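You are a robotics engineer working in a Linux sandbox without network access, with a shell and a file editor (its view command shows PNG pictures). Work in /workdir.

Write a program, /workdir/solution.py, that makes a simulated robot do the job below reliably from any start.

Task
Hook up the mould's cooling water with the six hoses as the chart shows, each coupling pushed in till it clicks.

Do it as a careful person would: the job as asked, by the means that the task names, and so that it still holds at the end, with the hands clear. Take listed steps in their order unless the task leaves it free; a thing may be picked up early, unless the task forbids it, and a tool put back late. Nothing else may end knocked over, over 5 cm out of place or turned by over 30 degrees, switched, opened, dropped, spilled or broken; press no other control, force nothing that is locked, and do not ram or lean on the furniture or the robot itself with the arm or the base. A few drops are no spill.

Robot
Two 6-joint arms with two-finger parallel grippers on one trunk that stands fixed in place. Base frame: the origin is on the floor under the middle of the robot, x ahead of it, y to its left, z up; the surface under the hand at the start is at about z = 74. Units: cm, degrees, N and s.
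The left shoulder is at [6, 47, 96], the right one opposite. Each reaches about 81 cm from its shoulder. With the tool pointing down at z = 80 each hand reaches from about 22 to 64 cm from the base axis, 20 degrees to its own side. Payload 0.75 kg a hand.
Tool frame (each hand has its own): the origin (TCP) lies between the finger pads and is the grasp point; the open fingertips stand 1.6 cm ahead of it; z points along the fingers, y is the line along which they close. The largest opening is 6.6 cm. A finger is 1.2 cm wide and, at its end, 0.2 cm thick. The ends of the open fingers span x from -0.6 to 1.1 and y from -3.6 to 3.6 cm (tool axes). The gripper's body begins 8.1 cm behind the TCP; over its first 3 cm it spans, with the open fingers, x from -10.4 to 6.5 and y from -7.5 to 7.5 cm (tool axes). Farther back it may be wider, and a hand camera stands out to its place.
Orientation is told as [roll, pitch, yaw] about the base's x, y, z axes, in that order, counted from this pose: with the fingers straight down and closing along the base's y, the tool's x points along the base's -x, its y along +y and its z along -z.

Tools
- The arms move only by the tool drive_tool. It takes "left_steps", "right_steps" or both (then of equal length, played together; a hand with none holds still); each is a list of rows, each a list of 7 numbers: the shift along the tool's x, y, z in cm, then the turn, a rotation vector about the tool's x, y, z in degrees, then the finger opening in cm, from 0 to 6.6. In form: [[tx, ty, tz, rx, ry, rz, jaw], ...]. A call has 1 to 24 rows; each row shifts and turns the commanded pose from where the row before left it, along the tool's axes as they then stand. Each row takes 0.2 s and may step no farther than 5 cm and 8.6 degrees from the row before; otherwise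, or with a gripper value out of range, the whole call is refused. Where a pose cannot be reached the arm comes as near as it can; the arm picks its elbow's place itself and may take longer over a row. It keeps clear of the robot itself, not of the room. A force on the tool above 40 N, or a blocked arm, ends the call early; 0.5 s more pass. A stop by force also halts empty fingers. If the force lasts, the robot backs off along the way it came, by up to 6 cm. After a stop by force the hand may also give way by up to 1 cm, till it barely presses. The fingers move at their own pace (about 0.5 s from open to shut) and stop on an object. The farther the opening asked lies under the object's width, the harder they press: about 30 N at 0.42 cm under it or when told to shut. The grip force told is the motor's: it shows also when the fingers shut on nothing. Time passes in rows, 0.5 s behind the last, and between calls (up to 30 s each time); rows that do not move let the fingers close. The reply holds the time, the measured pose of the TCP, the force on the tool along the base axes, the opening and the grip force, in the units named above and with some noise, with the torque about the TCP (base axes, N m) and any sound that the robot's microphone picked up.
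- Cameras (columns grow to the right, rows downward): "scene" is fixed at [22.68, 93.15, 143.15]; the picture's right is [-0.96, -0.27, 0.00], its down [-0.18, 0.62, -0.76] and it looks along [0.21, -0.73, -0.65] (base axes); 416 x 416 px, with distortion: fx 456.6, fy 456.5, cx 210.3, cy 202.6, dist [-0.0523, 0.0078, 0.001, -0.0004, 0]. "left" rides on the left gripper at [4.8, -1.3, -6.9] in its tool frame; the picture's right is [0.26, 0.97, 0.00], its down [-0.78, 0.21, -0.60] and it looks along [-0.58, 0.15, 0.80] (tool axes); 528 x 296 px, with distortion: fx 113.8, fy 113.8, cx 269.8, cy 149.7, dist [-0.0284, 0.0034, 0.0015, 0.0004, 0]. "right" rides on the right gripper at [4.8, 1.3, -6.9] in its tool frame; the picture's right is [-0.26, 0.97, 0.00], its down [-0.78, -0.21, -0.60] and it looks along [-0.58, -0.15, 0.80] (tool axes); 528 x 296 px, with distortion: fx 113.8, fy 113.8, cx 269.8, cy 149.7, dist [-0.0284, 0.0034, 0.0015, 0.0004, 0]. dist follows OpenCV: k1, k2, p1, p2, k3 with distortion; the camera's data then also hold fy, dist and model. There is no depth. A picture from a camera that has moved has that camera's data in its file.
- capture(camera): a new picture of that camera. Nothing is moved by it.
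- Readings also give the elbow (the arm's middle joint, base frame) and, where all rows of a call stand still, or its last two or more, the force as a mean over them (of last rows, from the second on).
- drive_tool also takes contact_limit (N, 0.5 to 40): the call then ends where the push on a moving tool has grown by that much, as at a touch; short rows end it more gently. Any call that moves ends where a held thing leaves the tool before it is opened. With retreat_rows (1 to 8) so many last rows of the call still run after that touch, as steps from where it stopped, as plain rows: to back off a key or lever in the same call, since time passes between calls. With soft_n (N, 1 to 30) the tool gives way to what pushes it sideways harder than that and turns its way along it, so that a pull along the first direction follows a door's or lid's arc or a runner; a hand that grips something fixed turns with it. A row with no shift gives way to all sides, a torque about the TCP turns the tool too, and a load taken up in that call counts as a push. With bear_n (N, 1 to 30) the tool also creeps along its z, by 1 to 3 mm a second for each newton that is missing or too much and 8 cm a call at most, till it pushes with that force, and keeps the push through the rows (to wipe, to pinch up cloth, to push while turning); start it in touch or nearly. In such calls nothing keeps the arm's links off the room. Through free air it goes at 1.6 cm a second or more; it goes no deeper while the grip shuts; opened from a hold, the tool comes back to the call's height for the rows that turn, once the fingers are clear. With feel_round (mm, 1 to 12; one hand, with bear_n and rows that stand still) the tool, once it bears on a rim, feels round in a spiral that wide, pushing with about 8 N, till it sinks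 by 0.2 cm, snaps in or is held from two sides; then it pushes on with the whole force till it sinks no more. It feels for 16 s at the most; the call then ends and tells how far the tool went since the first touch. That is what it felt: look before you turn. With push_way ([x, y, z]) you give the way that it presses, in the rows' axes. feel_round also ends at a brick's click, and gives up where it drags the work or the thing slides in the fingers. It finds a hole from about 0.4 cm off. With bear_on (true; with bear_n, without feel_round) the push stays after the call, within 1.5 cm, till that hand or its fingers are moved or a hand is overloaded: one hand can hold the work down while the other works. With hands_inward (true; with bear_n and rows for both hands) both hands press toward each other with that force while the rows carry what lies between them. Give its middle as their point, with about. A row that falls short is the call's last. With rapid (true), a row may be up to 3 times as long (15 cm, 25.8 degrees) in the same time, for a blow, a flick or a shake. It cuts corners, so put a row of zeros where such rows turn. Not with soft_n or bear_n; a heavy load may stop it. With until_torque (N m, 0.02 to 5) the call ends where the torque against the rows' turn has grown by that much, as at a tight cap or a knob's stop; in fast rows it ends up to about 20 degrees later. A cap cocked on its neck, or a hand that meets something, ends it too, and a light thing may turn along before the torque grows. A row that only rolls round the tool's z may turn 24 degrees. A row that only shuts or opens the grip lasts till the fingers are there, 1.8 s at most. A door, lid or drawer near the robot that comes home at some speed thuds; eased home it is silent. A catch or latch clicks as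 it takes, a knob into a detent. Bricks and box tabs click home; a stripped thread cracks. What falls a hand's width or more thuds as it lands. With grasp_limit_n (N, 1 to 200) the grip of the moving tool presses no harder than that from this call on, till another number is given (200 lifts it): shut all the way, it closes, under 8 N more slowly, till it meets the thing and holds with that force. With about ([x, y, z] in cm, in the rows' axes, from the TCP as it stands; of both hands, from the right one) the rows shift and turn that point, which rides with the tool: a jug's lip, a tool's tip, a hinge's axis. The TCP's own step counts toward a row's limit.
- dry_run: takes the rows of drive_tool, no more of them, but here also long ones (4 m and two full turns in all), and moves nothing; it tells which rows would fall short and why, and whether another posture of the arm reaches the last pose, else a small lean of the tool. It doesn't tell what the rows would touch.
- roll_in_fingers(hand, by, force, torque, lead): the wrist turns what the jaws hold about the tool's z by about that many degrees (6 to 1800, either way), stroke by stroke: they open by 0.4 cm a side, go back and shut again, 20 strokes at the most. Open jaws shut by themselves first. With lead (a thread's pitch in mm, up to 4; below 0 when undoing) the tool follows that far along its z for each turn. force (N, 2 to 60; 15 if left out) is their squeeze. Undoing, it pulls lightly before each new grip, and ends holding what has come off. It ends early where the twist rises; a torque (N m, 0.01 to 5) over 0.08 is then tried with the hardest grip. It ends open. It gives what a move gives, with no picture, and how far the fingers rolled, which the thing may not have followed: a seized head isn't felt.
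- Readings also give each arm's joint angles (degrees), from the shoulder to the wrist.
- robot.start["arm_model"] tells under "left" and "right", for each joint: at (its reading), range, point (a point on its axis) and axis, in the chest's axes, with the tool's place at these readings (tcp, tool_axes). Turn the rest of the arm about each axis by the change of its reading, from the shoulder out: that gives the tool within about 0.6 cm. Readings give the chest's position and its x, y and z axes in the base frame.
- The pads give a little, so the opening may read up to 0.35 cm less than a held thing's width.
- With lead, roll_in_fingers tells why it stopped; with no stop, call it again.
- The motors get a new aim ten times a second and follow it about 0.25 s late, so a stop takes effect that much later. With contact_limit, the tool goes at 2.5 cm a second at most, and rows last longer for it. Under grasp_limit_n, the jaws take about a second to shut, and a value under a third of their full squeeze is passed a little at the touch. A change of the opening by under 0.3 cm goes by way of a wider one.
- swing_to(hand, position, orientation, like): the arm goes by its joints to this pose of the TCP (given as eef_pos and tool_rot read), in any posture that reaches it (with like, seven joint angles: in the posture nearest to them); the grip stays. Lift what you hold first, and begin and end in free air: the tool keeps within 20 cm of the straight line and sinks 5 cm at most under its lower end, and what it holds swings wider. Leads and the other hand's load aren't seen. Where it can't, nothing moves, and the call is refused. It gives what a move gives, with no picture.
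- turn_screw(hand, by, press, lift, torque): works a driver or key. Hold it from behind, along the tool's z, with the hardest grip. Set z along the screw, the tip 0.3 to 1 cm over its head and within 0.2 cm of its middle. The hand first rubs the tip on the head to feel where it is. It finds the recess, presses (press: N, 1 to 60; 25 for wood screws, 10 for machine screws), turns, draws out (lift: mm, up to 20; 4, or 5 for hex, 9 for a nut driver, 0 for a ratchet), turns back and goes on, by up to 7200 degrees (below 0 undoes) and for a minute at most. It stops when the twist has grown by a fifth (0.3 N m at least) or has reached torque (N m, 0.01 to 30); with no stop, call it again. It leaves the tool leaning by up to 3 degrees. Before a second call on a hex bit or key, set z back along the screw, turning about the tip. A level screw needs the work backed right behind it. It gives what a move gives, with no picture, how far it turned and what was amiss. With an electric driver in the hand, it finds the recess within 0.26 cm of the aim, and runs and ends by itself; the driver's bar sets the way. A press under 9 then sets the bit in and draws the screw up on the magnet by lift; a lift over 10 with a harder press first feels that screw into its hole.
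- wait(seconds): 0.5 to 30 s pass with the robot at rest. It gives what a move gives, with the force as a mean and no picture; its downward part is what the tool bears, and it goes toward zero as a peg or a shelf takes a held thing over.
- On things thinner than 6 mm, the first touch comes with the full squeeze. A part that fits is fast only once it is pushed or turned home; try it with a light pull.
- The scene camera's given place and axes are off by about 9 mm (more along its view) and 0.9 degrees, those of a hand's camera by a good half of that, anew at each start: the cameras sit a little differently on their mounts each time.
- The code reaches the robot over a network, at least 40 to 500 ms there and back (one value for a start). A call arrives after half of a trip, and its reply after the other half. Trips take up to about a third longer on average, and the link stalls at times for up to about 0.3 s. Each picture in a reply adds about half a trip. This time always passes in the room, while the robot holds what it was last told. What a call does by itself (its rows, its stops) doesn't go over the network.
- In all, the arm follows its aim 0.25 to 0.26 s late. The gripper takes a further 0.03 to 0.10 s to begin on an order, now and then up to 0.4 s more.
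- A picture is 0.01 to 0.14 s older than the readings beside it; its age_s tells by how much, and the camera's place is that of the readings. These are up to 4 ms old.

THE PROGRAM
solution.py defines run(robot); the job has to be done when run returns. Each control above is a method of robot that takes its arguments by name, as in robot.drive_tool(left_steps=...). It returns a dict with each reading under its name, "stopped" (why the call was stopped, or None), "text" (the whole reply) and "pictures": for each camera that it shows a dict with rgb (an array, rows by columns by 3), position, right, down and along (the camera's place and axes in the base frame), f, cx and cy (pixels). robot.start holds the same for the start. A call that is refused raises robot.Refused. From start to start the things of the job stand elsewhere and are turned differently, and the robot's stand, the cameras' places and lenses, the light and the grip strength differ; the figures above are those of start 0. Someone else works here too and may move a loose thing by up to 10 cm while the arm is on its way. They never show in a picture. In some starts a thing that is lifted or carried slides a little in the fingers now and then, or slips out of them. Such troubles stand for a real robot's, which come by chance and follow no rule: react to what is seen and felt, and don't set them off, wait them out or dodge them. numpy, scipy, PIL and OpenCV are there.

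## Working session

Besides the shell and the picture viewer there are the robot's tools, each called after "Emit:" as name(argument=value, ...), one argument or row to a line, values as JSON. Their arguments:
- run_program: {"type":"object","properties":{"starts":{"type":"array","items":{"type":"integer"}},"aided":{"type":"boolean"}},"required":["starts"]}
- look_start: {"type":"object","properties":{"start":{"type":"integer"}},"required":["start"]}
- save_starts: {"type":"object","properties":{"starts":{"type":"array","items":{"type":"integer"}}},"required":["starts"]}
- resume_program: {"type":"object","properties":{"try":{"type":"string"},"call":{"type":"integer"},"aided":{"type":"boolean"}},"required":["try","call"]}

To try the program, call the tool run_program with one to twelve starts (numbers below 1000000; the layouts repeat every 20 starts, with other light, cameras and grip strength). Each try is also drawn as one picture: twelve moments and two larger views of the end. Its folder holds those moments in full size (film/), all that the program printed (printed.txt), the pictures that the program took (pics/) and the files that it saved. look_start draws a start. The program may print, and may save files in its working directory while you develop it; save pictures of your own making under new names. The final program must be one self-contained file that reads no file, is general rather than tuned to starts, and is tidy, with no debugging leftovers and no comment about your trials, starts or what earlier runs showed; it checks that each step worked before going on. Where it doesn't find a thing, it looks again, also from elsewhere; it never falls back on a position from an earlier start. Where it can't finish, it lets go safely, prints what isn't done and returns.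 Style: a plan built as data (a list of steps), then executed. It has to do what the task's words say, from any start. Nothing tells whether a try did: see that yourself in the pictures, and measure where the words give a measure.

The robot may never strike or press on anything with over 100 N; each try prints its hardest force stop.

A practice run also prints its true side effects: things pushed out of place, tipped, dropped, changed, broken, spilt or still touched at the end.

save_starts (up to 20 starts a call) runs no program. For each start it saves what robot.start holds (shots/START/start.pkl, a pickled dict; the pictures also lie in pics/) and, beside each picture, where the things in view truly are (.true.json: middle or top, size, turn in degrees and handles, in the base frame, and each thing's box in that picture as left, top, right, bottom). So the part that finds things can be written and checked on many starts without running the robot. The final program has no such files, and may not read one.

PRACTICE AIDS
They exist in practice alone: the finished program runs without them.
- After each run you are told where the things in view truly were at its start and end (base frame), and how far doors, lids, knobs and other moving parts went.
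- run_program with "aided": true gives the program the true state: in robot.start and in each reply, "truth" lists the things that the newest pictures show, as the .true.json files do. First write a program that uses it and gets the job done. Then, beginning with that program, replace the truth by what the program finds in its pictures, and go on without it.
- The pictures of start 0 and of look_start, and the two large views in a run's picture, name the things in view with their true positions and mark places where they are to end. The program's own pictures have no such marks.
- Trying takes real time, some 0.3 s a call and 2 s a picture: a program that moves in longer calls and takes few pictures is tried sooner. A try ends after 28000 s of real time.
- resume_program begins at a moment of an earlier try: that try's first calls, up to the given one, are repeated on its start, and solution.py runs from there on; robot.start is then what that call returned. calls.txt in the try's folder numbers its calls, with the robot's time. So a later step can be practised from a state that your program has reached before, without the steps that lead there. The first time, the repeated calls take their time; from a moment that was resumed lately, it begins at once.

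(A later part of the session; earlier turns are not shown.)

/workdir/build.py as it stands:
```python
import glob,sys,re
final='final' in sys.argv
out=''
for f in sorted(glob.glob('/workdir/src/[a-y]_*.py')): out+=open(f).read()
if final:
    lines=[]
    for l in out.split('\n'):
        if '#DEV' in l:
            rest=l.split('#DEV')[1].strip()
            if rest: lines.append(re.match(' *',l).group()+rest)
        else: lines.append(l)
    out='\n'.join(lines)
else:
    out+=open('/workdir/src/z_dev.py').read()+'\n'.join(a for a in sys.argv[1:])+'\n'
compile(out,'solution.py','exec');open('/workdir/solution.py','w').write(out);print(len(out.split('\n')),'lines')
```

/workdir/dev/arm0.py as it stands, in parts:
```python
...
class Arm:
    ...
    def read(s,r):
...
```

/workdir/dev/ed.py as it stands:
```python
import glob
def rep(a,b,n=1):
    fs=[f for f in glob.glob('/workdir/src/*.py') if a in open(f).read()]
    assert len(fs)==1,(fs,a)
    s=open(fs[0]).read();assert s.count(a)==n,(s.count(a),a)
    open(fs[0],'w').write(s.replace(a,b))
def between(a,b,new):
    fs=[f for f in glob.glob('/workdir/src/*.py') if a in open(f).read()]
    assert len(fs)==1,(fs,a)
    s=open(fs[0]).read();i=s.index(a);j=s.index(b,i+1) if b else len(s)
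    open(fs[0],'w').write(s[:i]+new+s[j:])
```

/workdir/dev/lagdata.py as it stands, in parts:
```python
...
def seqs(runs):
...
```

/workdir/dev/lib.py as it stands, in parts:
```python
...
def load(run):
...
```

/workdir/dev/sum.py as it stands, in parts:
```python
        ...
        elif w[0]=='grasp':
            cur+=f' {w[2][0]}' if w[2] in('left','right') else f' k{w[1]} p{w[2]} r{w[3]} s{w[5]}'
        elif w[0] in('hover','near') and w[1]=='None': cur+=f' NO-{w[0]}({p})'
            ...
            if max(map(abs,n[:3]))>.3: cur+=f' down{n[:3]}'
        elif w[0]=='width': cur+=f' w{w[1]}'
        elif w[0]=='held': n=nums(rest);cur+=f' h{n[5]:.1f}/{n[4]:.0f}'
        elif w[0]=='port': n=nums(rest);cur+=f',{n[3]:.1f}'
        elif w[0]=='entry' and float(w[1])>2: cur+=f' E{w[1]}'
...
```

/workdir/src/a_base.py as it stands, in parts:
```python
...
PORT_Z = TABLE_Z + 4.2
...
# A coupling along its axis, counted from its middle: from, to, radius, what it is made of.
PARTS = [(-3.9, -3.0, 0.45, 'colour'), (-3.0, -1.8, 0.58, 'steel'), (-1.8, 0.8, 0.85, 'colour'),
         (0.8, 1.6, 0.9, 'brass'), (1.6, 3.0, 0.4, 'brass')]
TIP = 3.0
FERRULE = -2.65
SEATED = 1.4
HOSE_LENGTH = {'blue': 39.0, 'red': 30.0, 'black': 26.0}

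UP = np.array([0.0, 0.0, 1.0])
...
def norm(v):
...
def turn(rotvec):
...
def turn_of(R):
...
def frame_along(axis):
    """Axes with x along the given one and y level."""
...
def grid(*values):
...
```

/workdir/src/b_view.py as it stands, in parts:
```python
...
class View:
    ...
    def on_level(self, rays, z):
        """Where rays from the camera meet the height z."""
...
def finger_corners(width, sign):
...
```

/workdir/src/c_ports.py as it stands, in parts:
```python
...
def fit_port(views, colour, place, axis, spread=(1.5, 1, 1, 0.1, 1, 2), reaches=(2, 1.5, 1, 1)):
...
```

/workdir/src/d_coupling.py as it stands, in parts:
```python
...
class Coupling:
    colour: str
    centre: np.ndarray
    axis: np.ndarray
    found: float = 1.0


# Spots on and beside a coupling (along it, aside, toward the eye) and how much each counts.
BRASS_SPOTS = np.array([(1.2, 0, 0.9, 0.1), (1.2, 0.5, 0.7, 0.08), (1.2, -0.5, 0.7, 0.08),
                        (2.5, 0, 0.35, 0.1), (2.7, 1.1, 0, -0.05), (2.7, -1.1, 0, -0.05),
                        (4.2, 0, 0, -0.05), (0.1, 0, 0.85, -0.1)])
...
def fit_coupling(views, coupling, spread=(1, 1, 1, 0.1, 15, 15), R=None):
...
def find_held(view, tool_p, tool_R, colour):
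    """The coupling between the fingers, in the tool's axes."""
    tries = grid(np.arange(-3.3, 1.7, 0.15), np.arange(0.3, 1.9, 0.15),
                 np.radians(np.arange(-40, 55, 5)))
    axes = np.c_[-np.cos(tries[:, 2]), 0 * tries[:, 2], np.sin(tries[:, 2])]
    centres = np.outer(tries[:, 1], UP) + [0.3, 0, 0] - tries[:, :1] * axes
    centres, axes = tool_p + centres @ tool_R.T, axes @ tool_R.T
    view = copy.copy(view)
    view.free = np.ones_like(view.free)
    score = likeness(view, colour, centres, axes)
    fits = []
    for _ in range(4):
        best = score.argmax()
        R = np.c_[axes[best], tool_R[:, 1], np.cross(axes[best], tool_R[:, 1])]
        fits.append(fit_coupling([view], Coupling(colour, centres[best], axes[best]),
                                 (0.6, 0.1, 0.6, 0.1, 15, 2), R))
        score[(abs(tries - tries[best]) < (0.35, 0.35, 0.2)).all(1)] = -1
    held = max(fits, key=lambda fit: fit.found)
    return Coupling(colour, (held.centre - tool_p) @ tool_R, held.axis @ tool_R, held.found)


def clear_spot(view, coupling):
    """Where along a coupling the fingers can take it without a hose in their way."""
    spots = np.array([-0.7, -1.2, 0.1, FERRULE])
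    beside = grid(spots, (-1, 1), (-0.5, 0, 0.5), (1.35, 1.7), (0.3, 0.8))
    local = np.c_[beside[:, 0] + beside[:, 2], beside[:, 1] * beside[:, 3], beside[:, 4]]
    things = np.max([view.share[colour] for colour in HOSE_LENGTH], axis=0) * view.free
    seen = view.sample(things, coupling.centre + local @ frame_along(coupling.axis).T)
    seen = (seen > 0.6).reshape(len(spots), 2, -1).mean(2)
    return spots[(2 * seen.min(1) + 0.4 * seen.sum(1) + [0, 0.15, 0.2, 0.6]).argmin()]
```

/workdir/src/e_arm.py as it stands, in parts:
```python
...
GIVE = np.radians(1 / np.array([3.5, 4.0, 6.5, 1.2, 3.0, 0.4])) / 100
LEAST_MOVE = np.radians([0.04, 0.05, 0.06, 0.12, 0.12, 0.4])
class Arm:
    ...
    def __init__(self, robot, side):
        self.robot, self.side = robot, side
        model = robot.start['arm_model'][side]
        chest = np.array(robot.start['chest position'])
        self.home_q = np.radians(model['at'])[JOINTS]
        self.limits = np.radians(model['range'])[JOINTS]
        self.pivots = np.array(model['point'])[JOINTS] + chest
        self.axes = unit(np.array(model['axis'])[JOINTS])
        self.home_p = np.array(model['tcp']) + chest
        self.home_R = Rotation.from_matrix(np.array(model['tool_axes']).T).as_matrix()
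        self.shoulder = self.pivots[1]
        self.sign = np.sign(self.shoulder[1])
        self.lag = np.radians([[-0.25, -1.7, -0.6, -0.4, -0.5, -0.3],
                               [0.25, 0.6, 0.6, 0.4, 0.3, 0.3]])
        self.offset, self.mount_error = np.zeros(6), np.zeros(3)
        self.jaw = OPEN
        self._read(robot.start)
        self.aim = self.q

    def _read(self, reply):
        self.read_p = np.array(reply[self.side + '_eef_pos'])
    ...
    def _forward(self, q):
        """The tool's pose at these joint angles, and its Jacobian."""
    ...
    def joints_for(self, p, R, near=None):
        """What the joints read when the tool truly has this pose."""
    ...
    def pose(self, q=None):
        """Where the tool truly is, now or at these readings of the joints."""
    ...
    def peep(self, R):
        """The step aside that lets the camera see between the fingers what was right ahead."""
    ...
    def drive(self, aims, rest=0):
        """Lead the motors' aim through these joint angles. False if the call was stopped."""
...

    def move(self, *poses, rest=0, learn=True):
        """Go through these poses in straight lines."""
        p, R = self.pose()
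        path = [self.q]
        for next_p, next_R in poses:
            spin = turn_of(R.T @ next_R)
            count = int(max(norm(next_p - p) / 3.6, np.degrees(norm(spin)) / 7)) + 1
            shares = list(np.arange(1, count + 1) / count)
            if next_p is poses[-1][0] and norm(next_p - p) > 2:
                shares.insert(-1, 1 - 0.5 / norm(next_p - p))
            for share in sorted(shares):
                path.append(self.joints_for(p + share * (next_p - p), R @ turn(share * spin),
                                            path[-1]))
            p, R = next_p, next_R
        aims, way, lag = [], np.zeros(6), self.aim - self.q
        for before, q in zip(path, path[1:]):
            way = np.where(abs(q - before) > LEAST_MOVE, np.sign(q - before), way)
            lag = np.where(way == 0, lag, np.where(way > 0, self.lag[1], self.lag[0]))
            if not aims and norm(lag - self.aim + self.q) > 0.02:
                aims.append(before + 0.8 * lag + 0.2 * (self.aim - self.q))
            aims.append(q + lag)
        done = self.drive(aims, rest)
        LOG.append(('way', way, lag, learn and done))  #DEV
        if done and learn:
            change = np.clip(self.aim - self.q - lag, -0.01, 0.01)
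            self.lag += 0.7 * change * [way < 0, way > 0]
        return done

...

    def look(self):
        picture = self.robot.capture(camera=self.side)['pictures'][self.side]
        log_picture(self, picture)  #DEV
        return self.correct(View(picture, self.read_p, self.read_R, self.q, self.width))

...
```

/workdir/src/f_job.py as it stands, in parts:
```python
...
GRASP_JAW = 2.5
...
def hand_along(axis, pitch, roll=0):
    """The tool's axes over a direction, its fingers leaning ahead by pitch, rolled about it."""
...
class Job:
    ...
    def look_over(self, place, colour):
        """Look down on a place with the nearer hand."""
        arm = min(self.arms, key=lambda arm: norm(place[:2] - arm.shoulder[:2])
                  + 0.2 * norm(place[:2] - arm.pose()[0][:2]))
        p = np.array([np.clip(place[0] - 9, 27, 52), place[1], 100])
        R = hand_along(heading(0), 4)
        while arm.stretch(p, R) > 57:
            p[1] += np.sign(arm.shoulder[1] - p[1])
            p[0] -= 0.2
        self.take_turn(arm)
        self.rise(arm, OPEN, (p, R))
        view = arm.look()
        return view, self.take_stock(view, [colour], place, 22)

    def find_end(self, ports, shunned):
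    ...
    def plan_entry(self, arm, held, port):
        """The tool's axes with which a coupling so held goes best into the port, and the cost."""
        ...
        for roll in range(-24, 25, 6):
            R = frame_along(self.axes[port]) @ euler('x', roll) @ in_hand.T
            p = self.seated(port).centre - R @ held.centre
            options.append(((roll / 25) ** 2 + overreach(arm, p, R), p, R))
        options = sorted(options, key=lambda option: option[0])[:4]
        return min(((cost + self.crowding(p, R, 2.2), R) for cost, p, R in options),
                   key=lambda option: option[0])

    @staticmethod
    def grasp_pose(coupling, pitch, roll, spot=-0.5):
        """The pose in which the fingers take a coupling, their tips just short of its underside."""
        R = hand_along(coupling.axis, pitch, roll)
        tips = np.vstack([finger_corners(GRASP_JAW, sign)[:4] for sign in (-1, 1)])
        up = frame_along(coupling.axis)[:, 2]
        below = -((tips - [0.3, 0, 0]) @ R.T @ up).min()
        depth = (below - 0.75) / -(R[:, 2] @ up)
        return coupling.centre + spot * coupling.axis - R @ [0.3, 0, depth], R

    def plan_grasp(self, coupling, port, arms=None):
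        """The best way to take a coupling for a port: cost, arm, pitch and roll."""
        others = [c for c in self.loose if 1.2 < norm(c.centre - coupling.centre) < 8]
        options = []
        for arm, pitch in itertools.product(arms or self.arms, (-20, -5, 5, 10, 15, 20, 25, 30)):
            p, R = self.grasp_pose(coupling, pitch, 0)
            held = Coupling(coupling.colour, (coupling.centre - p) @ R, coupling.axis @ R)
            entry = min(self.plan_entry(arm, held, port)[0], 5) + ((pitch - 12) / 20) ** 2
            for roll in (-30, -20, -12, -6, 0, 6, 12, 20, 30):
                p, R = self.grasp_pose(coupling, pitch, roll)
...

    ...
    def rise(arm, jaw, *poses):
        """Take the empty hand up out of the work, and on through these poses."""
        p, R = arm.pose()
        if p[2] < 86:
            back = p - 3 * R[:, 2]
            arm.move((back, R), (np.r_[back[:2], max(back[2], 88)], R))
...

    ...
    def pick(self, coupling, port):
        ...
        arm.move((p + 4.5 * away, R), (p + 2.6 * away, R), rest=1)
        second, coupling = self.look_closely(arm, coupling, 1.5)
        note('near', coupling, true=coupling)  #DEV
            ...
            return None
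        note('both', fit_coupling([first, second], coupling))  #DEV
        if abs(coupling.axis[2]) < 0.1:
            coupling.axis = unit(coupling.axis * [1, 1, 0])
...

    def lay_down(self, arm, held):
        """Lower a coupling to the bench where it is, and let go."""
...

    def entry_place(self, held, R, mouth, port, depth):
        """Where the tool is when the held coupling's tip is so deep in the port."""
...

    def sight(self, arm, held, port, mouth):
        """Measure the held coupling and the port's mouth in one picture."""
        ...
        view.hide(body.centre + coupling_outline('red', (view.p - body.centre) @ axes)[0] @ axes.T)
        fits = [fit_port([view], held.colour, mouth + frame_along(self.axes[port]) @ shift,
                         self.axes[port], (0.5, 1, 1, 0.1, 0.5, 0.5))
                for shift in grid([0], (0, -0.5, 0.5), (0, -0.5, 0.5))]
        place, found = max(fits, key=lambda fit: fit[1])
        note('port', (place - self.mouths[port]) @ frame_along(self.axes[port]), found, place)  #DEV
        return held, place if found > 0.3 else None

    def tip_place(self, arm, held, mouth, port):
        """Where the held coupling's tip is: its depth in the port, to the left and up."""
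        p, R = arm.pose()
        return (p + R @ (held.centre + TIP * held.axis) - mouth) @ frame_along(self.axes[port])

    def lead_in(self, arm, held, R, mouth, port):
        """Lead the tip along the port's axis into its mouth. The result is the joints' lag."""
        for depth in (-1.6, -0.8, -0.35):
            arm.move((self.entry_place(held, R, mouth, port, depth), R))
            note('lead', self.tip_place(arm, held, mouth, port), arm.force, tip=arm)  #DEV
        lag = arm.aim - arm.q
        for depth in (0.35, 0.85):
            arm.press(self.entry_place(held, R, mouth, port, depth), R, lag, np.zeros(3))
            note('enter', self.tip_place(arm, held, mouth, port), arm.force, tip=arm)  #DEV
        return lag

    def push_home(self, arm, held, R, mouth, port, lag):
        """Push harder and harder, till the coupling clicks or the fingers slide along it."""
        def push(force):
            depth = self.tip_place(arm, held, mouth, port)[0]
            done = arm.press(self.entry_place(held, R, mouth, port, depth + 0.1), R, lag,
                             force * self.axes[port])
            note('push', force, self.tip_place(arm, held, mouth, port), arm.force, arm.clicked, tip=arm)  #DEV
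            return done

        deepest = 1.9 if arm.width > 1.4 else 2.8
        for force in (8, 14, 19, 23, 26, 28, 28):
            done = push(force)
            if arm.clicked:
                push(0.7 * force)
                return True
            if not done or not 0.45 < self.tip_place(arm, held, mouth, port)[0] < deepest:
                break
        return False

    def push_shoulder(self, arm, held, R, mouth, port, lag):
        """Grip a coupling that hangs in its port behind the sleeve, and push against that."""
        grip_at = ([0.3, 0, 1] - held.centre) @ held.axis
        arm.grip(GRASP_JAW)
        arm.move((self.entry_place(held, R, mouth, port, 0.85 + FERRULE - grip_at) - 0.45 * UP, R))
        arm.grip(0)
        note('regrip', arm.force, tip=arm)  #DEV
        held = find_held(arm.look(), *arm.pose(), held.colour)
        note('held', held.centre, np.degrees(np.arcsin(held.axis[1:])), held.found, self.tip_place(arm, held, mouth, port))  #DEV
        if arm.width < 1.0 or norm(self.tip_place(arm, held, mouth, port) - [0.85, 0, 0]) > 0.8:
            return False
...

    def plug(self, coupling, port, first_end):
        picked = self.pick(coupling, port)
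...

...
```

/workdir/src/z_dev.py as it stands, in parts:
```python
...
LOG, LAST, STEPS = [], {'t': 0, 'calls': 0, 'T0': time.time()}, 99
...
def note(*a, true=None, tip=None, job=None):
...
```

```bash
cd /workdir/dev && cat > t15.py <<'E'
from lagdata import *
from scipy.optimize import minimize
D=list(seqs(['013_0','013_3','013_7','013_18','014_0','014_7','014_18']))
feat=lambda s,j:np.array([s['way'][j],s['J'][2,j]/30,1,s['way'][j]*(abs(s['J'][2,j])/30-1)])
print('per-arm regressions')
for j in range(6):
    B=[];R=[]
    for run,side,S in D:
        S=[s for s in S if s['way'][j] and abs(s['dq'][j])>.3]
        if len(S)<25: continue
        X=np.array([feat(s,j) for s in S]);y=np.array([s['lag'][j] for s in S]);b=np.linalg.solve(X.T@X+np.diag([0,.05,0,.2]),X.T@y);B.append(b);R.append((y-X@b).std())
    print(j,np.mean(B,0),np.std(B,0),'res',np.mean(R).round(2),'lever',np.mean([s['J'][2,j] for s in S]).round())
def sim(j,m0,s0,qd,q0,r):
    E=[]
    for run,side,S in D:
        x=np.array(m0,float);P=np.diag(np.square(s0))
        for s in S:
            P[2,2]+=q0**2+(qd*min(norm(s['dq'])/30,1))**2
            if not s['way'][j]: continue
            f=feat(s,j);e=s['lag'][j]-f@x
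            if s['tag'] in('lead','-') and s['n']<4: E.append((e,s['lag'][j]-s['pred'][j]))
            K=P@f/(f@P@f+r*r);x=x+K*e;P=P-np.outer(K,f@P)
    return np.array(E)
M0=[[.15,0,0,0],[1.2,0,-.5,0],[.35,0,0,0],[.1,0,0,0],[.25,0,0,0],[.12,0,0,0]]
for j in range(6):
    for name,s0 in(('half+mid',[.3,0,.5,0]),('+lever',[.3,.7,.5,0]),('+load',[.3,.7,.5,.5])):
        best=min(((np.sqrt((sim(j,M0[j],s0,qd,q0,.15)**2).mean(0)),qd,q0) for qd in(0,.05,.1,.2,.4) for q0 in(0,.03,.08)),key=lambda b:b[0][0])
        print(j,name,best,end=' | ')
    print()
E
python3 t15.py
```

```text
per-arm regressions
0 [0.12 0.   0.05 0.  ] [0.04 0.   0.05 0.  ] res 0.26 lever 0.0
1 [0.79 0.82 0.93 0.41] [0.21 0.36 0.55 0.24] res 0.29 lever -46.0
2 [ 0.41 -0.51 -0.62  0.01] [0.06 1.07 1.08 0.46] res 0.41 lever -31.0
3 [ 0.42 -0.96 -0.14  0.32] [0.7  1.09 0.35 0.8 ] res 0.4 lever -4.0
4 [ 0.16  1.08  0.04 -0.11] [0.41 0.96 0.19 0.46] res 0.33 lever -1.0
5 [0.17 0.   0.07 0.  ] [0.07 0.   0.14 0.  ] res 0.41 lever -0.0
0 half+mid (array([0.13, 0.14]), 0.4, 0.08) | 0 +lever (array([0.13, 0.14]), 0.4, 0.08) | 0 +load (array([0.13, 0.14]), 0.4, 0.08) | 
1 half+mid (array([0.26, 0.32]), 0.4, 0.03) | 1 +lever (array([0.25, 0.32]), 0.4, 0.08) | 1 +load (array([0.23, 0.32]), 0.2, 0.08) | 
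2 half+mid (array([0.34, 0.35]), 0, 0.08) | 2 +lever (array([0.34, 0.35]), 0.05, 0.08) | 2 +load (array([0.34, 0.35]), 0, 0.08) | 
3 half+mid (array([0.3 , 0.32]), 0.4, 0) | 3 +lever (array([0.3 , 0.32]), 0.4, 0) | 3 +load (array([0.3 , 0.32]), 0.4, 0) | 
4 half+mid (array([0.29, 0.3 ]), 0, 0.08) | 4 +lever (array([0.28, 0.3 ]), 0, 0.08) | 4 +load (array([0.28, 0.3 ]), 0, 0.08) | 
5 half+mid (array([0.31, 0.34]), 0.2, 0.08) | 5 +lever (array([0.31, 0.34]), 0.2, 0.08) | 5 +load (array([0.31, 0.34]), 0.2, 0.03) | 
```

```bash
cd /workdir/dev && python3 - <<'E'
from ed import *
between("        self.lag = np.radians(","        self.offset, self.mount_error","""        self.lags = np.radians([(-0.15, 0.2), (-1.4, 0.7), (-0.4, 0.5), (-0.2, 0.2), (-0.3, 0.25),
                                (-0.15, 0.2)])
        self.lag_doubt = np.tile([[0.2, 0.1], [0.1, 0.2]], (6, 1, 1))
""")
rep("        self.aim = self.q\n\n    def _read","        self.aim, self.lag = self.q, np.zeros(6)\n\n    def _read")
between("    def move(self","    def look(self",'''    def move(self, *poses, learn=True):
        """Go through these poses in straight lines and ease into the last one."""
        p, R = self.pose()
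        path = [self.q]
        for next_p, next_R in poses:
            spin = turn_of(R.T @ next_R)
            count = int(max(norm(next_p - p) / 3.6, np.degrees(norm(spin)) / 7)) + 1
            for share in np.arange(1, count + 1) / count:
                path.append(self.joints_for(p + share * (next_p - p), R @ turn(share * spin),
                                            path[-1]))
            stride, p, R = norm(next_p - p) / count, next_p, next_R
        aims, way, lag = [], np.zeros(6), self.aim - self.q
        for before, q in zip(path, path[1:]):
            way = np.where(abs(q - before) > LEAST_MOVE, np.sign(q - before), way)
            lag = np.where(way == 0, lag, np.where(way > 0, self.lags[:, 1], self.lags[:, 0]))
            if not aims and norm(lag - self.aim + self.q) > 0.02:
                aims.append(before + 0.8 * lag + 0.2 * (self.aim - self.q))
            aims.append(q + lag)
        to_go = np.array([0.6, 0.3, 0.1, 0]) / max(stride, 1) ** 0.6
        aims[-1:] = aims[-1] - np.outer(to_go, path[-1] - path[-2])
        done, self.lag = self.drive(aims), lag
        LOG.append(('way', way, lag, learn and done))  #DEV
        if done and learn:
            self._learn(way, min(norm(path[-1] - path[0]), 0.5))
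        return done

    def _learn(self, way, travel):
        """Update the lags (a Kalman filter); a joint's two lags drift together with its load."""
        self.lag_doubt += (0.6 * travel) ** 2 * (1 + 0.2 * np.eye(2)) + 0.003
        for joint in np.flatnonzero(way):
            side, doubt = int(way[joint] > 0), self.lag_doubt[joint]
            gain = doubt[side] / (doubt[side, side] + 0.015)
            miss = self.aim[joint] - self.q[joint] - self.lags[joint, side]
            self.lags[joint] += gain * np.clip(miss, -0.015, 0.015)
            doubt -= np.outer(gain, doubt[side])

    def press(self, p, R, force):
        """Aim as far beyond the pose as it takes the soft joints to push there with this force."""
        q = self.joints_for(p, R)
        return self.drive([q + self.lag + GIVE * (force @ self._forward(q)[2][:3])])

    def grip(self, jaw):
        """Stop pressing on anything, then move the fingers."""
        self.jaw = jaw
        return self.drive([self.q + self.lags.mean(1)], rest=2)

''')
between("PARTS = [","TIP = 3.0","""PARTS = [(-3.9, -3.0, 0.46, 'colour'), (-3.0, -1.8, 0.58, 'steel'), (-1.8, 0.8, 0.87, 'colour'),
         (0.8, 1.6, 0.92, 'brass'), (1.6, 3.0, 0.41, 'brass')]
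""")
between("        fits = [fit_port([view], held.colour, mouth +","    def tip_place",'''        fits = [fit_port([view], held.colour, mouth + frame_along(self.axes[port]) @ shift,
                         self.axes[port], (2, 1, 1, 0.1, 0.5, 0.5))
                for shift in grid([0], (0, -0.5, 0.5), (0, -0.5, 0.5))]
        place, found = max(fits, key=lambda fit: fit[1])
        # Its size, the block's face and its height each tell how far along its ray the port is.
        ray = place - view.p
        places = [place, view.on_level(ray, PORT_Z + 0.05),
                  view.p + ray * ((mouth - view.p) @ self.axes[port]) / (ray @ self.axes[port])]
        note('port', np.array(places)[:, 2] - PORT_Z, found, np.mean(places, 0))  #DEV
        return held, np.mean(places, axis=0) if found > 0.45 else None

''')
rep("    def sight(self, arm, held, port, mouth):","    def sight(self, arm, held, port):")
rep("""        view = arm.look()
        p, R = arm.pose()
        held = find_held""","""        view, mouth = arm.look(), self.mouths[port]
        p, R = arm.pose()
        held = find_held""")
between("    def lead_in(","    def plug(",'''    def lead_in(self, arm, held, R, mouth, port):
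        """Lead the tip along the port's axis into its mouth."""
        for depth in (-1.6, -1.1, -0.8, -0.55, -0.35):
            arm.move((self.entry_place(held, R, mouth, port, depth), R))
            note('lead', self.tip_place(arm, held, mouth, port), arm.force, tip=arm)  #DEV
            if depth > -1 and norm(self.tip_place(arm, held, mouth, port)[1:]) < 0.07:
                break
        for depth in (-0.2, 0.5):
            arm.move((self.entry_place(held, R, mouth, port, depth), R), learn=False)
            note('enter', self.tip_place(arm, held, mouth, port), arm.force, tip=arm)  #DEV

    def push_home(self, arm, held, R, mouth, port):
        """Push harder and harder, till the coupling clicks or the fingers slide along it."""
        def depth():
            return self.tip_place(arm, held, mouth, port)[0]

        def push(force):
            done = arm.press(self.entry_place(held, R, mouth, port, depth() + 0.1), R,
                             force * self.axes[port])
            note('push', force, self.tip_place(arm, held, mouth, port), arm.force, arm.clicked, tip=arm)  #DEV
            return done

        slid = 1.85 if arm.width > 1.4 else 2.8
        for force, least in ((7, 0.3), (14, 0.5), (19, 0.6), (23, 0), (26, 0), (28, 0), (29, 0)):
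            done = push(force)
            if arm.clicked:
                push(0.7 * force)
                return True
            if not done or not least < depth() < slid:
                break
        return False

    def push_shoulder(self, arm, held, R, mouth, port):
        """Grip a coupling that hangs in its port behind the sleeve, and push against that."""
        axis = self.axes[port]
        arm.grip(0)
        arm.grip(GRASP_JAW)
        arm.move((self.entry_place(held, R, mouth, port, -2), R))
        hanging = Coupling(held.colour, mouth - (TIP - DETENT) * axis, axis)
        seen = fit_coupling([arm.look()], hanging, (0.3, 0.2, 0.1, 0.1, 2, 2))
        note('hanging', hanging, seen, true=seen)  #DEV
        if seen.found < 0.45:
            return False
        arm.move((self.grasp_place(seen, R, FERRULE + 0.1), R), learn=False)
        arm.grip(0)
        note('regrip', arm.force, (arm.pose()[0] - self.grasp_place(seen, R, FERRULE + 0.1)), tip=arm)  #DEV
        return arm.width > 0.7 and self.push_home(arm, seen.seen_from(*arm.pose()), R, mouth, port)

    def insert(self, arm, held, port):
        """Plug the coupling that is held in front of the port. If it fails, lay it down."""
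        for nudge in (0, 0.2, -0.2):
            for staged in (False, True):
                if arm.width < 0.5:
                    return self.let_go(arm)
                held, mouth = self.sight(arm, held, port)
                cost, best_R = self.plan_entry(arm, held, port)
                note('entry', cost)  #DEV
                if held.found < 0.5 or cost > 5 or (mouth is None and staged):
                    return self.lay_down(arm, held)
                if not staged:
                    R, mouth = best_R, self.mouths[port] if mouth is None else mouth
                    p = self.entry_place(held, R, mouth, port, -2.8) + arm.peep(R)
                    arm.move((p - self.axes[port], R), (p, R))
            mouth = mouth + nudge * (UP - 1.8 * self.axes[port])
            self.lead_in(arm, held, R, mouth, port)
            clicked = self.push_home(arm, held, R, mouth, port)
            if clicked or self.tip_place(arm, held, mouth, port)[0] > 1.3:
                clicked = clicked or self.push_shoulder(arm, held, R, mouth, port)
                self.let_go(arm)
                note('released', arm.force, tip=arm)  #DEV
                return clicked
            arm.move((self.entry_place(held, R, mouth, port, -1), R),
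                     (self.entry_place(held, R, mouth, port, -4.5) + arm.peep(R), R), learn=False)
        return self.lay_down(arm, held)

''')
rep("FERRULE = -2.65\n","FERRULE = -2.65\nDETENT = 1.0\n")
rep("""    found: float = 1.0
""",'''    found: float = 1.0

    def seen_from(self, p, R):
        """The same coupling in the axes of a tool with this pose."""
        return Coupling(self.colour, (self.centre - p) @ R, self.axis @ R, self.found)
''')
between("    held = max(fits, key=lambda fit: fit.found)","def clear_spot","""    return max(fits, key=lambda fit: fit.found).seen_from(tool_p, tool_R)


""")
between("    @staticmethod\n    def grasp_pose","    def plan_grasp",'''    @staticmethod
    def grasp_place(coupling, R, spot=-0.7):
        """Where the tool takes a coupling, the fingers' tips just short of its underside."""
        tips = np.vstack([finger_corners(GRASP_JAW, sign)[:4] for sign in (-1, 1)])
        up = frame_along(coupling.axis)[:, 2]
        below = -((tips - [0.3, 0, 0]) @ R.T @ up).min()
        depth = (below - 0.75) / -(R[:, 2] @ up)
        return coupling.centre + spot * coupling.axis - R @ [0.3, 0, depth]

    def grasp_pose(self, coupling, pitch, roll, spot=-0.7):
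        R = hand_along(coupling.axis, pitch, roll)
        return self.grasp_place(coupling, R, spot), R

''')
rep("""            p, R = self.grasp_pose(coupling, pitch, 0)
            held = Coupling(coupling.colour, (coupling.centre - p) @ R, coupling.axis @ R)
""","""            held = coupling.seen_from(*self.grasp_pose(coupling, pitch, 0))
""")
rep("""        p, R = arm.pose()
        return arm, Coupling(coupling.colour, (coupling.centre - p) @ R, coupling.axis @ R)
""","""        return arm, coupling.seen_from(*arm.pose())
""")
rep("""    def lay_down(self""",'''    @staticmethod
    def let_go(arm):
        arm.grip(arm.jaw)
        arm.grip(GRASP_JAW)

    def lay_down(self''')
rep("        note('both', fit_coupling([first, second], coupling))  #DEV\n","")
rep("second, coupling = self.look_closely","_, coupling = self.look_closely")
import re
f='/workdir/src/f_job.py';s=open(f).read();s=re.sub(r',\s*rest=1','',s);open(f,'w').write(s)
E
python3 t14.py 014_0 014_7 014_18 | awk '{gsub(/\[ */,"[");gsub(/ *\]/,"]");print}' | sed -E 's/held ctr.*tip \[[^ ]+ +[^ ]+ +//' | tr -s ' ' | cut -c1-90; cd ..; python3 build.py TRIES=3
```

```text
014_0 [array([-0.36, 0.44, -0.23]), array([-0.07, -0.14, 0.02])]
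14 l 5 blu near 0.30 | 0.1] f0.88 y0.01 | port z size 0.01 face 0.19 f0.85
19 l 2 blu near 0.34 | 0.13] f0.82 y0.04 | port z size 0.08 face 0.31 f0.89
24 l 6 blu near 0.32 | 0.17] f0.77 y-0.02 | port z size 0.03 face 0.18 f0.86
29 r 9 blu near 0.42 | 0.13] f0.90 y-0.02 | port z size 0.24 face 0.10 f0.96
38 r 9 blu near 0.37 | 0.17] f0.80 y0.02 | port z size 0.24 face 0.12 f0.97
47 l 3 red near 0.36 | 0.02] f0.91 y0.05 | port z size 0.10 face 0.26 f1.00
58 l 3 red near 0.16 | 0.01] f0.87 y0.05 | port z size 0.10 face 0.24 f1.00
014_7 [array([-0.15, -0.15, -0.19]), array([-0.33, 0.24, 0.1])]
14 r 5 blu near 0.23 | 0.08] f0.79 y0.00 | port z size 0.06 face -0.01 f0.97
20 l 2 blu near 0.25 | -0.04] f0.88 y0.01 | port z size 0.15 face 0.27 f1.00
25 l 2 blu near 0.26 | 0.02] f0.94 y0.01 | port z size 0.16 face 0.24 f0.97
32 r 6 blu near 0.24 | -0.07] f0.88 y-0.00 | port z size 0.04 face -0.03 f0.97
42 r 6 blu near 0.28 | -0.05] f0.79 y0.02 | port z size 0.04 face -0.04 f0.96
52 l 3 red near 0.29 | 0.03] f0.90 y0.00 | port z size 0.10 face 0.16 f1.00
58 l 3 red near 0.13 | 0.1] f0.88 y-0.02 | port z size 0.09 face 0.15 f1.00
014_18 [array([-0.06, -0.39, -0.25]), array([0.03, -0.03, 0.34])]
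14 l 6 blu near 0.34 | -0.01] f0.78 y0.01 | port z size -0.09 face -0.07 f0.97
19 r 9 blu near 0.57 | 0.05] f0.85 y0.01 | port z size 0.09 face 0.19 f0.94
24 l 5 blu near 0.34 | -0.06] f0.83 y-0.00 | port z size -0.04 face -0.05 f0.96
29 l 2 blu near 0.22 | 0.08] f0.72 y-0.02 | port z size -0.02 face 0.01 f0.93
34 l 3 red near 0.14 | -0.15] f0.88 y0.02 | port z size -0.07 face -0.04 f1.00
1273 lines
```

```bash
cd /workdir && sed -i 's/view.on_level(ray, PORT_Z + 0.05)/view.on_level(ray, PORT_Z)/' src/f_job.py && python3 build.py TRIES=3
```

```text
1273 lines
```

Emit:
run_program(
  starts=[0,7,18,3],
  aided=true,
)

```text
start 0: the program ran to its end; ended at 665 s after 470 calls; force stops 0; side effects: none; picture: runs/015_start0/film.png
truly, at the start (base frame, cm): black hose middle [46.5, 57.3, 74.6]; hose coupling middle [56.1, 57.3, 74.9], turned -112.0 degrees; hose coupling middle [53.4, 50.6, 74.9], turned -112.0 degrees; red hose middle [34.3, 38.8, 74.6]; hose coupling middle [44.6, 39.0, 74.9], turned -109.0 degrees; hose coupling middle [42.2, 32.2, 74.9], turned -109.0 degrees; blue hose middle [33.0, 19.2, 74.6]; hose coupling middle [45.4, 17.9, 74.9], turned -113.0 degrees; hose coupling middle [42.7, 11.3, 74.9], turned -113.0 degrees; blue hose middle [26.4, 3.1, 74.6]; hose coupling middle [38.8, 4.0, 74.9], turned -103.0 degrees; hose coupling middle [37.3, -3.0, 74.9], turned -102.0 degrees; red hose middle [29.7, -9.9, 74.6]; hose coupling middle [39.8, -8.4, 74.9], turned -102.0 degrees; hose coupling middle [38.4, -15.4, 74.9], turned -102.0 degrees; black hose middle [33.9, -29.4, 74.6]
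truly, at the end (base frame, cm): black hose middle [47.1, 37.4, 77.7]; hose coupling middle [56.5, 40.2, 78.2], turned -97.0 degrees; hose coupling middle [55.2, 32.1, 78.2], turned -99.0 degrees; red hose middle [44.9, 22.7, 76.2]; hose coupling middle [53.9, 23.4, 78.1], turned -98.0 degrees; hose coupling middle [52.0, 26.6, 79.2], turned -42.0 degrees; blue hose middle [41.6, 21.2, 76.8]; hose coupling middle [54.5, 27.4, 78.1], turned -96.0 degrees; hose coupling middle [51.4, 12.2, 78.2], turned -92.0 degrees; blue hose middle [40.8, 1.0, 76.6]; hose coupling middle [51.4, 7.9, 78.1], turned -89.0 degrees; hose coupling middle [52.8, -7.9, 78.1], turned -116.0 degrees; red hose middle [44.3, 3.2, 75.9]; hose coupling middle [50.4, 13.8, 74.9], turned -51.0 degrees; hose coupling middle [54.7, -4.3, 78.1], turned -115.0 degrees; black hose middle [41.0, -11.7, 77.6]
Not connected: RETURN 1, RETURN 2

start 7: the program ran to its end; ended at 794 s after 588 calls; force stops 3, the hardest at 40 N; side effects: none; picture: runs/015_start7/film.png
truly, at the start (base frame, cm): black hose middle [52.2, 34.9, 74.6]; hose coupling middle [59.6, 41.0, 74.9], turned -73.0 degrees; hose coupling middle [61.7, 34.2, 74.9], turned -72.0 degrees; red hose middle [37.1, 14.5, 74.6]; hose coupling middle [47.3, 16.0, 74.9], turned -102.0 degrees; hose coupling middle [45.8, 9.0, 74.9], turned -102.0 degrees; blue hose middle [32.1, -0.5, 74.6]; hose coupling middle [44.6, -0.2, 74.9], turned -106.0 degrees; hose coupling middle [42.6, -7.2, 74.9], turned -106.0 degrees; blue hose middle [34.4, -18.7, 74.6]; hose coupling middle [46.4, -15.3, 74.9], turned -91.0 degrees; hose coupling middle [46.3, -22.5, 74.9], turned -91.0 degrees; red hose middle [27.8, -30.1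, 74.6]; hose coupling middle [36.2, -24.2, 74.9], turned -76.0 degrees; hose coupling middle [38.0, -31.2, 74.9], turned -76.0 degrees; black hose middle [34.7, -44.1, 74.6]
truly, at the end (base frame, cm): black hose middle [44.4, 17.0, 77.7]; hose coupling middle [53.6, 20.3, 78.2], turned -95.0 degrees; hose coupling middle [52.8, 12.2, 78.2], turned -96.0 degrees; red hose middle [44.8, -1.2, 77.5]; hose coupling middle [52.0, 3.3, 78.2], turned -94.0 degrees; hose coupling middle [56.4, -3.7, 78.2], turned -90.0 degrees; blue hose middle [39.9, -14.2, 74.5]; hose coupling middle [48.9, -6.4, 74.9], turned -65.0 degrees; hose coupling middle [50.5, -8.6, 74.9], turned -49.0 degrees; blue hose middle [42.9, -18.6, 77.1]; hose coupling middle [52.2, -26.8, 78.1], turned 88.0 degrees; hose coupling middle [56.3, -12.1, 78.1], turned 91.0 degrees; red hose middle [41.1, -18.6, 76.3]; hose coupling middle [48.9, -12.7, 75.6], turned -80.0 degrees; hose coupling middle [52.4, -22.5, 78.1], turned -94.0 degrees; black hose middle [43.1, -35.1, 77.7]
Not connected: IN 1, SUPPLY 1, RETURN 2

start 18: the program ran to its end; ended at 691 s after 428 calls; force stops 0; side effects: none; picture: runs/015_start18/film.png
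truly, at the start (base frame, cm): black hose middle [52.2, 50.5, 74.6]; hose coupling middle [61.6, 48.7, 74.9], turned -123.0 degrees; hose coupling middle [57.7, 42.6, 74.9], turned -123.0 degrees; red hose middle [32.9, 28.6, 74.6]; hose coupling middle [42.5, 32.4, 74.9], turned -89.0 degrees; hose coupling middle [42.6, 25.2, 74.9], turned -89.0 degrees; blue hose middle [31.1, 14.1, 74.6]; hose coupling middle [43.5, 15.0, 74.9], turned -103.0 degrees; hose coupling middle [41.9, 7.9, 74.9], turned -103.0 degrees; blue hose middle [33.8, 2.2, 74.6]; hose coupling middle [46.2, 1.6, 74.9], turned -110.0 degrees; hose coupling middle [43.8, -5.2, 74.9], turned -110.0 degrees; red hose middle [39.8, -13.5, 74.6]; hose coupling middle [50.1, -13.5, 74.9], turned -111.0 degrees; hose coupling middle [47.6, -20.2, 74.9], turned -111.0 degrees; black hose middle [30.3, -26.4, 74.6]
truly, at the end (base frame, cm): black hose middle [44.9, 33.1, 77.8]; hose coupling middle [54.2, 35.9, 78.2], turned -98.0 degrees; hose coupling middle [53.1, 27.9, 78.2], turned -98.0 degrees; red hose middle [41.5, 19.8, 76.5]; hose coupling middle [51.8, 19.2, 78.2], turned -99.0 degrees; hose coupling middle [49.1, 23.5, 74.9], turned -58.0 degrees; blue hose middle [43.0, 14.4, 77.2]; hose coupling middle [52.3, 23.1, 78.1], turned -94.0 degrees; hose coupling middle [56.4, 7.2, 78.2], turned -92.0 degrees; blue hose middle [44.0, -4.3, 76.7]; hose coupling middle [56.4, 2.8, 78.1], turned -88.0 degrees; hose coupling middle [54.6, -13.0, 78.1], turned -97.0 degrees; red hose middle [45.2, -6.6, 76.6]; hose coupling middle [53.6, -10.4, 74.9], turned -119.0 degrees; hose coupling middle [54.8, -8.8, 78.2], turned -96.0 degrees; black hose middle [45.1, -21.0, 77.7]
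Not connected: RETURN 1, RETURN 2

start 3: the program ran to its end; ended at 879 s after 624 calls; force stops 5, the hardest at 40 N; side effects: none; picture: runs/015_start3/film.png
truly, at the start (base frame, cm): black hose middle [42.5, 46.8, 74.6]; hose coupling middle [51.7, 49.6, 74.9], turned -96.0 degrees; hose coupling middle [51.0, 42.4, 74.9], turned -95.0 degrees; red hose middle [30.2, 17.5, 74.6]; hose coupling middle [39.4, 22.2, 74.9], turned -84.0 degrees; hose coupling middle [40.2, 15.0, 74.9], turned -84.0 degrees; blue hose middle [26.6, 8.5, 74.6]; hose coupling middle [38.9, 10.5, 74.9], turned -98.0 degrees; hose coupling middle [38.0, 3.4, 74.9], turned -98.0 degrees; blue hose middle [27.8, -3.0, 74.6]; hose coupling middle [40.3, -3.0, 74.9], turned -107.0 degrees; hose coupling middle [38.2, -9.9, 74.9], turned -107.0 degrees; red hose middle [36.9, -15.2, 74.6]; hose coupling middle [46.9, -12.6, 74.9], turned -96.0 degrees; hose coupling middle [46.1, -19.8, 74.9], turned -96.0 degrees; black hose middle [37.6, -35.0, 74.6]
truly, at the end (base frame, cm): black hose middle [40.8, 25.8, 77.6]; hose coupling middle [48.7, 31.5, 78.2], turned -79.0 degrees; hose coupling middle [50.2, 23.5, 78.2], turned -80.0 degrees; red hose middle [42.0, 10.2, 77.6]; hose coupling middle [51.8, 14.9, 78.2], turned -80.0 degrees; hose coupling middle [51.4, 6.3, 78.2], turned -90.0 degrees; blue hose middle [32.3, 4.4, 74.6]; hose coupling middle [42.0, 13.2, 74.9], turned -65.0 degrees; hose coupling middle [45.2, 2.5, 74.9], turned -80.0 degrees; blue hose middle [39.2, -5.1, 75.9]; hose coupling middle [51.3, -2.1, 78.1], turned -89.0 degrees; hose coupling middle [50.9, -9.7, 74.9], turned -96.0 degrees; red hose middle [41.4, -10.4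, 77.5]; hose coupling middle [51.4, -6.3, 78.2], turned -90.0 degrees; hose coupling middle [50.5, -15.3, 78.1], turned -92.0 degrees; black hose middle [41.6, -28.2, 77.6]
Not connected: IN 1, SUPPLY 1, SUPPLY 2, IN 2
```

```bash
cd /workdir/dev && python3 - <<'E'
s=open('sum.py').read()
s=s.replace("n=nums(rest);cur+=f' h{n[5]:.1f}/{n[4]:.0f}'","n=nums(rest);cur+=f' h{n[4]:.0f}'+(f'?{n[5]:.2f}' if n[5]<.65 else '')")
s=s.replace("cur+=f',{n[3]:.1f}'","cur+=f',?{n[3]:.2f}' if n[3]<.7 else ''")
s=s.replace("f' k{w[1]} p{w[2]} r{w[3]} s{w[5]}'","f' k{float(w[1]):.1f} p{w[2]}'+(f' r{w[3]}' if w[3]!='0' else '')+(f' s{w[5]}' if w[5]!='-0.70' else '')")
s=s.replace("cur+=f' w{w[1]}'","cur+=f' w{w[1]}' if abs(float(w[1])-1.66)>.06 else ''")
open('sum.py','w').write(s)
E
python3 sum.py 015_0 015_7 015_18 015_3
```

```text
## 015_0
48 c25 p10 L1 >5 l k0.0 p10 h11 h11 P23@1.1!
85 c52 p15 L1 >2 l k0.0 p10 h12 h12 P7@0.2 h11 h10 P23@1.5!
131 c88 p22 L1 >6 l k0.1 p15 h13 h13 P7@0.3 h9 h9 P23@1.5!
179 c124 p29 L1 >9 r k0.7 p20 h20 h21 P7@-0.1 h20 h20 P26@1.7!
241 c167 p36 L1 >3 l k0.0 p10 h10 h10 P23@1.1!
276 c193 p41 L1 >4 l k1.9 p10 r-30 down[0.07, 0.36, -0.18] Xc201<stopped in row 17 (left hand): hel> FAIL
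297 c206 p44 L1 >4 l k6.2 p5 r12 s0.10 NO-near(p46) FAIL
309 c213 p47 L1 >4 l k6.4 p10 r12 NO-near(p49) FAIL
320 c220 p50 L1 >1 l k0.0 p10 h10 h10 P26@1.2!
358 c248 p55 L1 >0 l k0.0 p10 h8 h8 P7@0.3 h8 h7 P29@1.3 RG1.11 P23@1.2!
420 c298 p63 L1 >8 r k0.7 p15 down[0.02, 0.35, 0.19] h17 h17 P28@1.3!
456 c326 p68 L1 >7 l NO-hover(p69) FAIL
483 c339 p73 L4 >7 r k3.6 p30 r30 w0.00 FAIL
500 c350 p76 L1 >7 r k3.3 p25 r30 s-1.20 w0.00 FAIL
517 c361 p79 L1 >10 r k0.0 p15 h14 h14 P7@0.3 h14 h14 P7@0.3 h14 h13 P7@0.1 FAIL
579 c406 p88 L1 >10 r k0.8 p30 down[-0.24, 0.3, 0.33] h31 h31 P23@1.3!
614 c432 p93 L1 >11 r k0.2 p20 h20 h20 P7@0.2 h20 h20 P23@1.4! L 0
## 015_7
44 c24 p10 L1 >5 r k0.3 p20 h21 h21 P7@0.3 h15 h15 P26@2.1 RG0.02 FAIL
100 c67 p18 L1 >5 r k0.3 p20 h21,?0.47 h21,?0.40 FAIL
126 c83 p23 L1 >5 r k0.4 p20 s-2.65 w1.10 FAIL
148 c96 p26 L1 >6 r k0.5 p10 s-2.65 w0.00 FAIL
168 c107 p29 L1 >9 r k0.0 p10 h2 h1 P26@2.2 RG1.12 P26@1.9!
219 c146 p35 L1 >6 r k0.1 p15 down[0.22, 0.03, 0.66] h17 h16 P23@2.8 Xc167<stopped in row 1 (right hand): hel> RG0.0 FAIL
259 c177 p41 L1 >6 r k0.1 p15 s0.10 down[-0.13, -0.11, -0.42] h15 h15 P26@1.7!
297 c205 p46 L1 >3 l k0.3 p20 h21 h20 P26@2.1!
341 c237 p53 L3 >4 r k1.3 p25 r6 h18 h18 P7@0.3 h17 h17 P23@2.4 Xc268<stopped in row 1 (right hand): hel> RG0.01 FAIL
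392 c278 p61 L1 >4 r k1.2 p25 r6 s0.10 h24 h24 P26@1.5!
431 c307 p66 L1 >1 l k0.0 p10 h10 h10 P26@2.2!
468 c334 p71 L1 >0 l k0.0 p10 h-6 E2.77 h-7 E3.20 P23@1.2 Xc358<stopped in row 1 (left hand): forc> P26@1.2 h-3 E3.64 h-2 E3.10 P14@0.3 h-3 E4.13 h-3 E3.98 P7@0.2 FAIL
533 c385 p80 L1 >0 l k0.0 p10 h-4 E2.72 h-4 E3.56 P23@1.2 Xc407<stopped in row 1 (left hand): forc> P26@1.1 h-2 E4.95 h-1 E4.97 P7@0.3 h-2 E5.54 FAIL
584 c425 p88 L1 >0 l k0.0 p10 h-3 h-4 P23@1.4 Xc446<stopped in row 1 (left hand): forc> P26@1.4 RG1.22 P19@1.4!
632 c462 p94 L1 >8 r k0.0 p10 down[0.44, 0.18, 0.05] h11 h11 P26@1.9!
668 c490 p99 L1 >7 r k0.4 p15 down[0.19, 0.43, 1.4] w0.00 FAIL
685 c502 p102 L1 >7 r NO-hover(p103) FAIL
693 c507 p104 L1 >7 r NO-hover(p105) FAIL
702 c512 p106 L1 >10 r k0.0 p10 h11 h10 P28@2.2 RG1.11 P26@1.5!
750 c552 p112 L1 >11 r k0.2 p20 h4 h4 P26@2.0 RG1.13 P23@1.4! L 0
## 015_18
50 c24 p10 L1 >6 l k0.8 p20 h21 h21 P26@1.5!
101 c54 p15 L1 >9 r k0.2 p15 s-1.20 h10 h10 P7@0.2 h4 h4 P26@2.0!
170 c96 p22 L1 >5 l k0.4 p20 h19 h19 P23@1.4!
215 c125 p27 L1 >2 l k0.4 p25 h25 h25 P14@0.5 h24 h24 P23@1.3!
275 c166 p34 L1 >3 l k0.0 p10 h12 h13 P28@2.0!
319 c197 p40 L2 >4 l k0.1 p15 down[0.03, -0.41, 0.86] w0.82 FAIL Xc209<['heard: thud']>
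360 c220 p48 L6 >4 l k1.7 p25 r-20 NO-near(p50) FAIL
384 c235 p55 L5 >4 l k3.8 p20 r-20 s-2.65 NO-near(p57) FAIL
398 c242 p58 L1 >1 l k0.0 p10 h9 h10 P23@1.3!
437 c268 p63 L1 >0 l k0.0 p10 h8 h8 P29@1.6!
484 c300 p68 L1 >8 r k0.2 p15 h18 h17 P23@1.3!
525 c328 p73 L1 >7 r k1.1 p25 h-20,?0.00 E142.39 FAIL
556 c344 p77 L1 >7 r k1.9 p20 r12 down[0.28, -0.16, -0.32] h22?0.47,?0.14 FAIL
585 c359 p81 L1 >7 r k8.3 p30 r30 s-2.65 w0.00 FAIL
606 c371 p84 L1 >10 r k0.0 p10 h9 h10 P29@1.7!
651 c402 p89 L1 >11 r k0.2 p20 h21 h22 P26@1.3! L 0
## 015_3
46 c24 p10 L1 >6 r k0.4 p15 h17 h17 P14@0.5 h15 h15 P28@2.2 RG1.12 P28@1.9 Xc74<stopped in row 1 (right hand): for> P29@1.9 FAIL
122 c83 p20 L3 >6 r k0.6 p20 h21,?0.44 h22,?0.38 FAIL
163 c105 p27 L3 >6 l k0.9 p20 NO-near(p29) FAIL
183 c115 p31 L2 >5 l k1.9 p5 NO-near(p33) FAIL
203 c126 p36 L3 >2 l k0.2 p10 down[0.19, -1.6, -0.19] w0.00 FAIL
222 c138 p39 L1 >5 l k0.5 p20 down[0.5, -1.61, 1.57] w0.01 FAIL
241 c150 p42 L1 >3 l k0.0 p10 Xc157<stopped in row 5 (left hand): forc> h11,?0.00 h11,?0.49 P7@-0.3 h11 h11 P7@0.3 h11 h11 P7@-0.5 FAIL
317 c202 p53 L3 >3 l k0.0 p10 h12 h13 P23@1.6!
356 c230 p58 L1 >4 l k0.4 p15 h16 h17 P7@0.2 h14 h15 P28@1.7!
411 c271 p65 L1 >1 l k0.0 p10 h9 h10 P7@0.2 h10 h10 P28@2.2 RG1.1 P19@1.6!
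479 c323 p73 L1 >0 l k0.0 p10 h-5 E3.87 h-6 E4.37 P7@0.3 h-6?0.62 E4.84 h-5 E4.26 P26@1.3 Xc358<stopped in row 1 (left hand): forc> P28@1.3 h-5 E4.33 h-3 E3.38 P7@0.3 FAIL
548 c376 p82 L1 >0 l k0.0 p10 h-3 E2.86 h-2 E2.79 P26@1.2 Xc398<stopped in row 1 (left hand): forc> P28@1.2 h-1 E2.83 h-1 E2.23 P28@1.8 Xc414<stopped in row 1 (left hand): forc> P29@1.8 RG1.13 P23@1.7!
617 c431 p90 L1 >8 r k0.0 p15 h17 h19 P7@0.2 h14 h15 P7@0.2 h14 h15 P7@-0.0 FAIL
680 c476 p99 L1 >8 r k0.0 p15 down[0.45, 0.41, 0.27] h17 h18 P23@1.2!
717 c503 p104 L1 >7 r k0.4 p25 s-2.65 down[-0.09, 0.13, 0.73] w1.11 Xc511<stopped in row 6 (right hand): hel> FAIL
737 c516 p107 L1 >7 r k0.1 p15 s-1.20 h13 h13 P7@0.3 h12 h12 P28@2.2 RG1.12 P26@2.0!
802 c567 p115 L1 >10 r k0.0 p15 h15 h15?0.64 P26@1.6!
838 c594 p120 L1 >11 r k0.1 p15 h-2 h-1 P28@1.8! L 0
```

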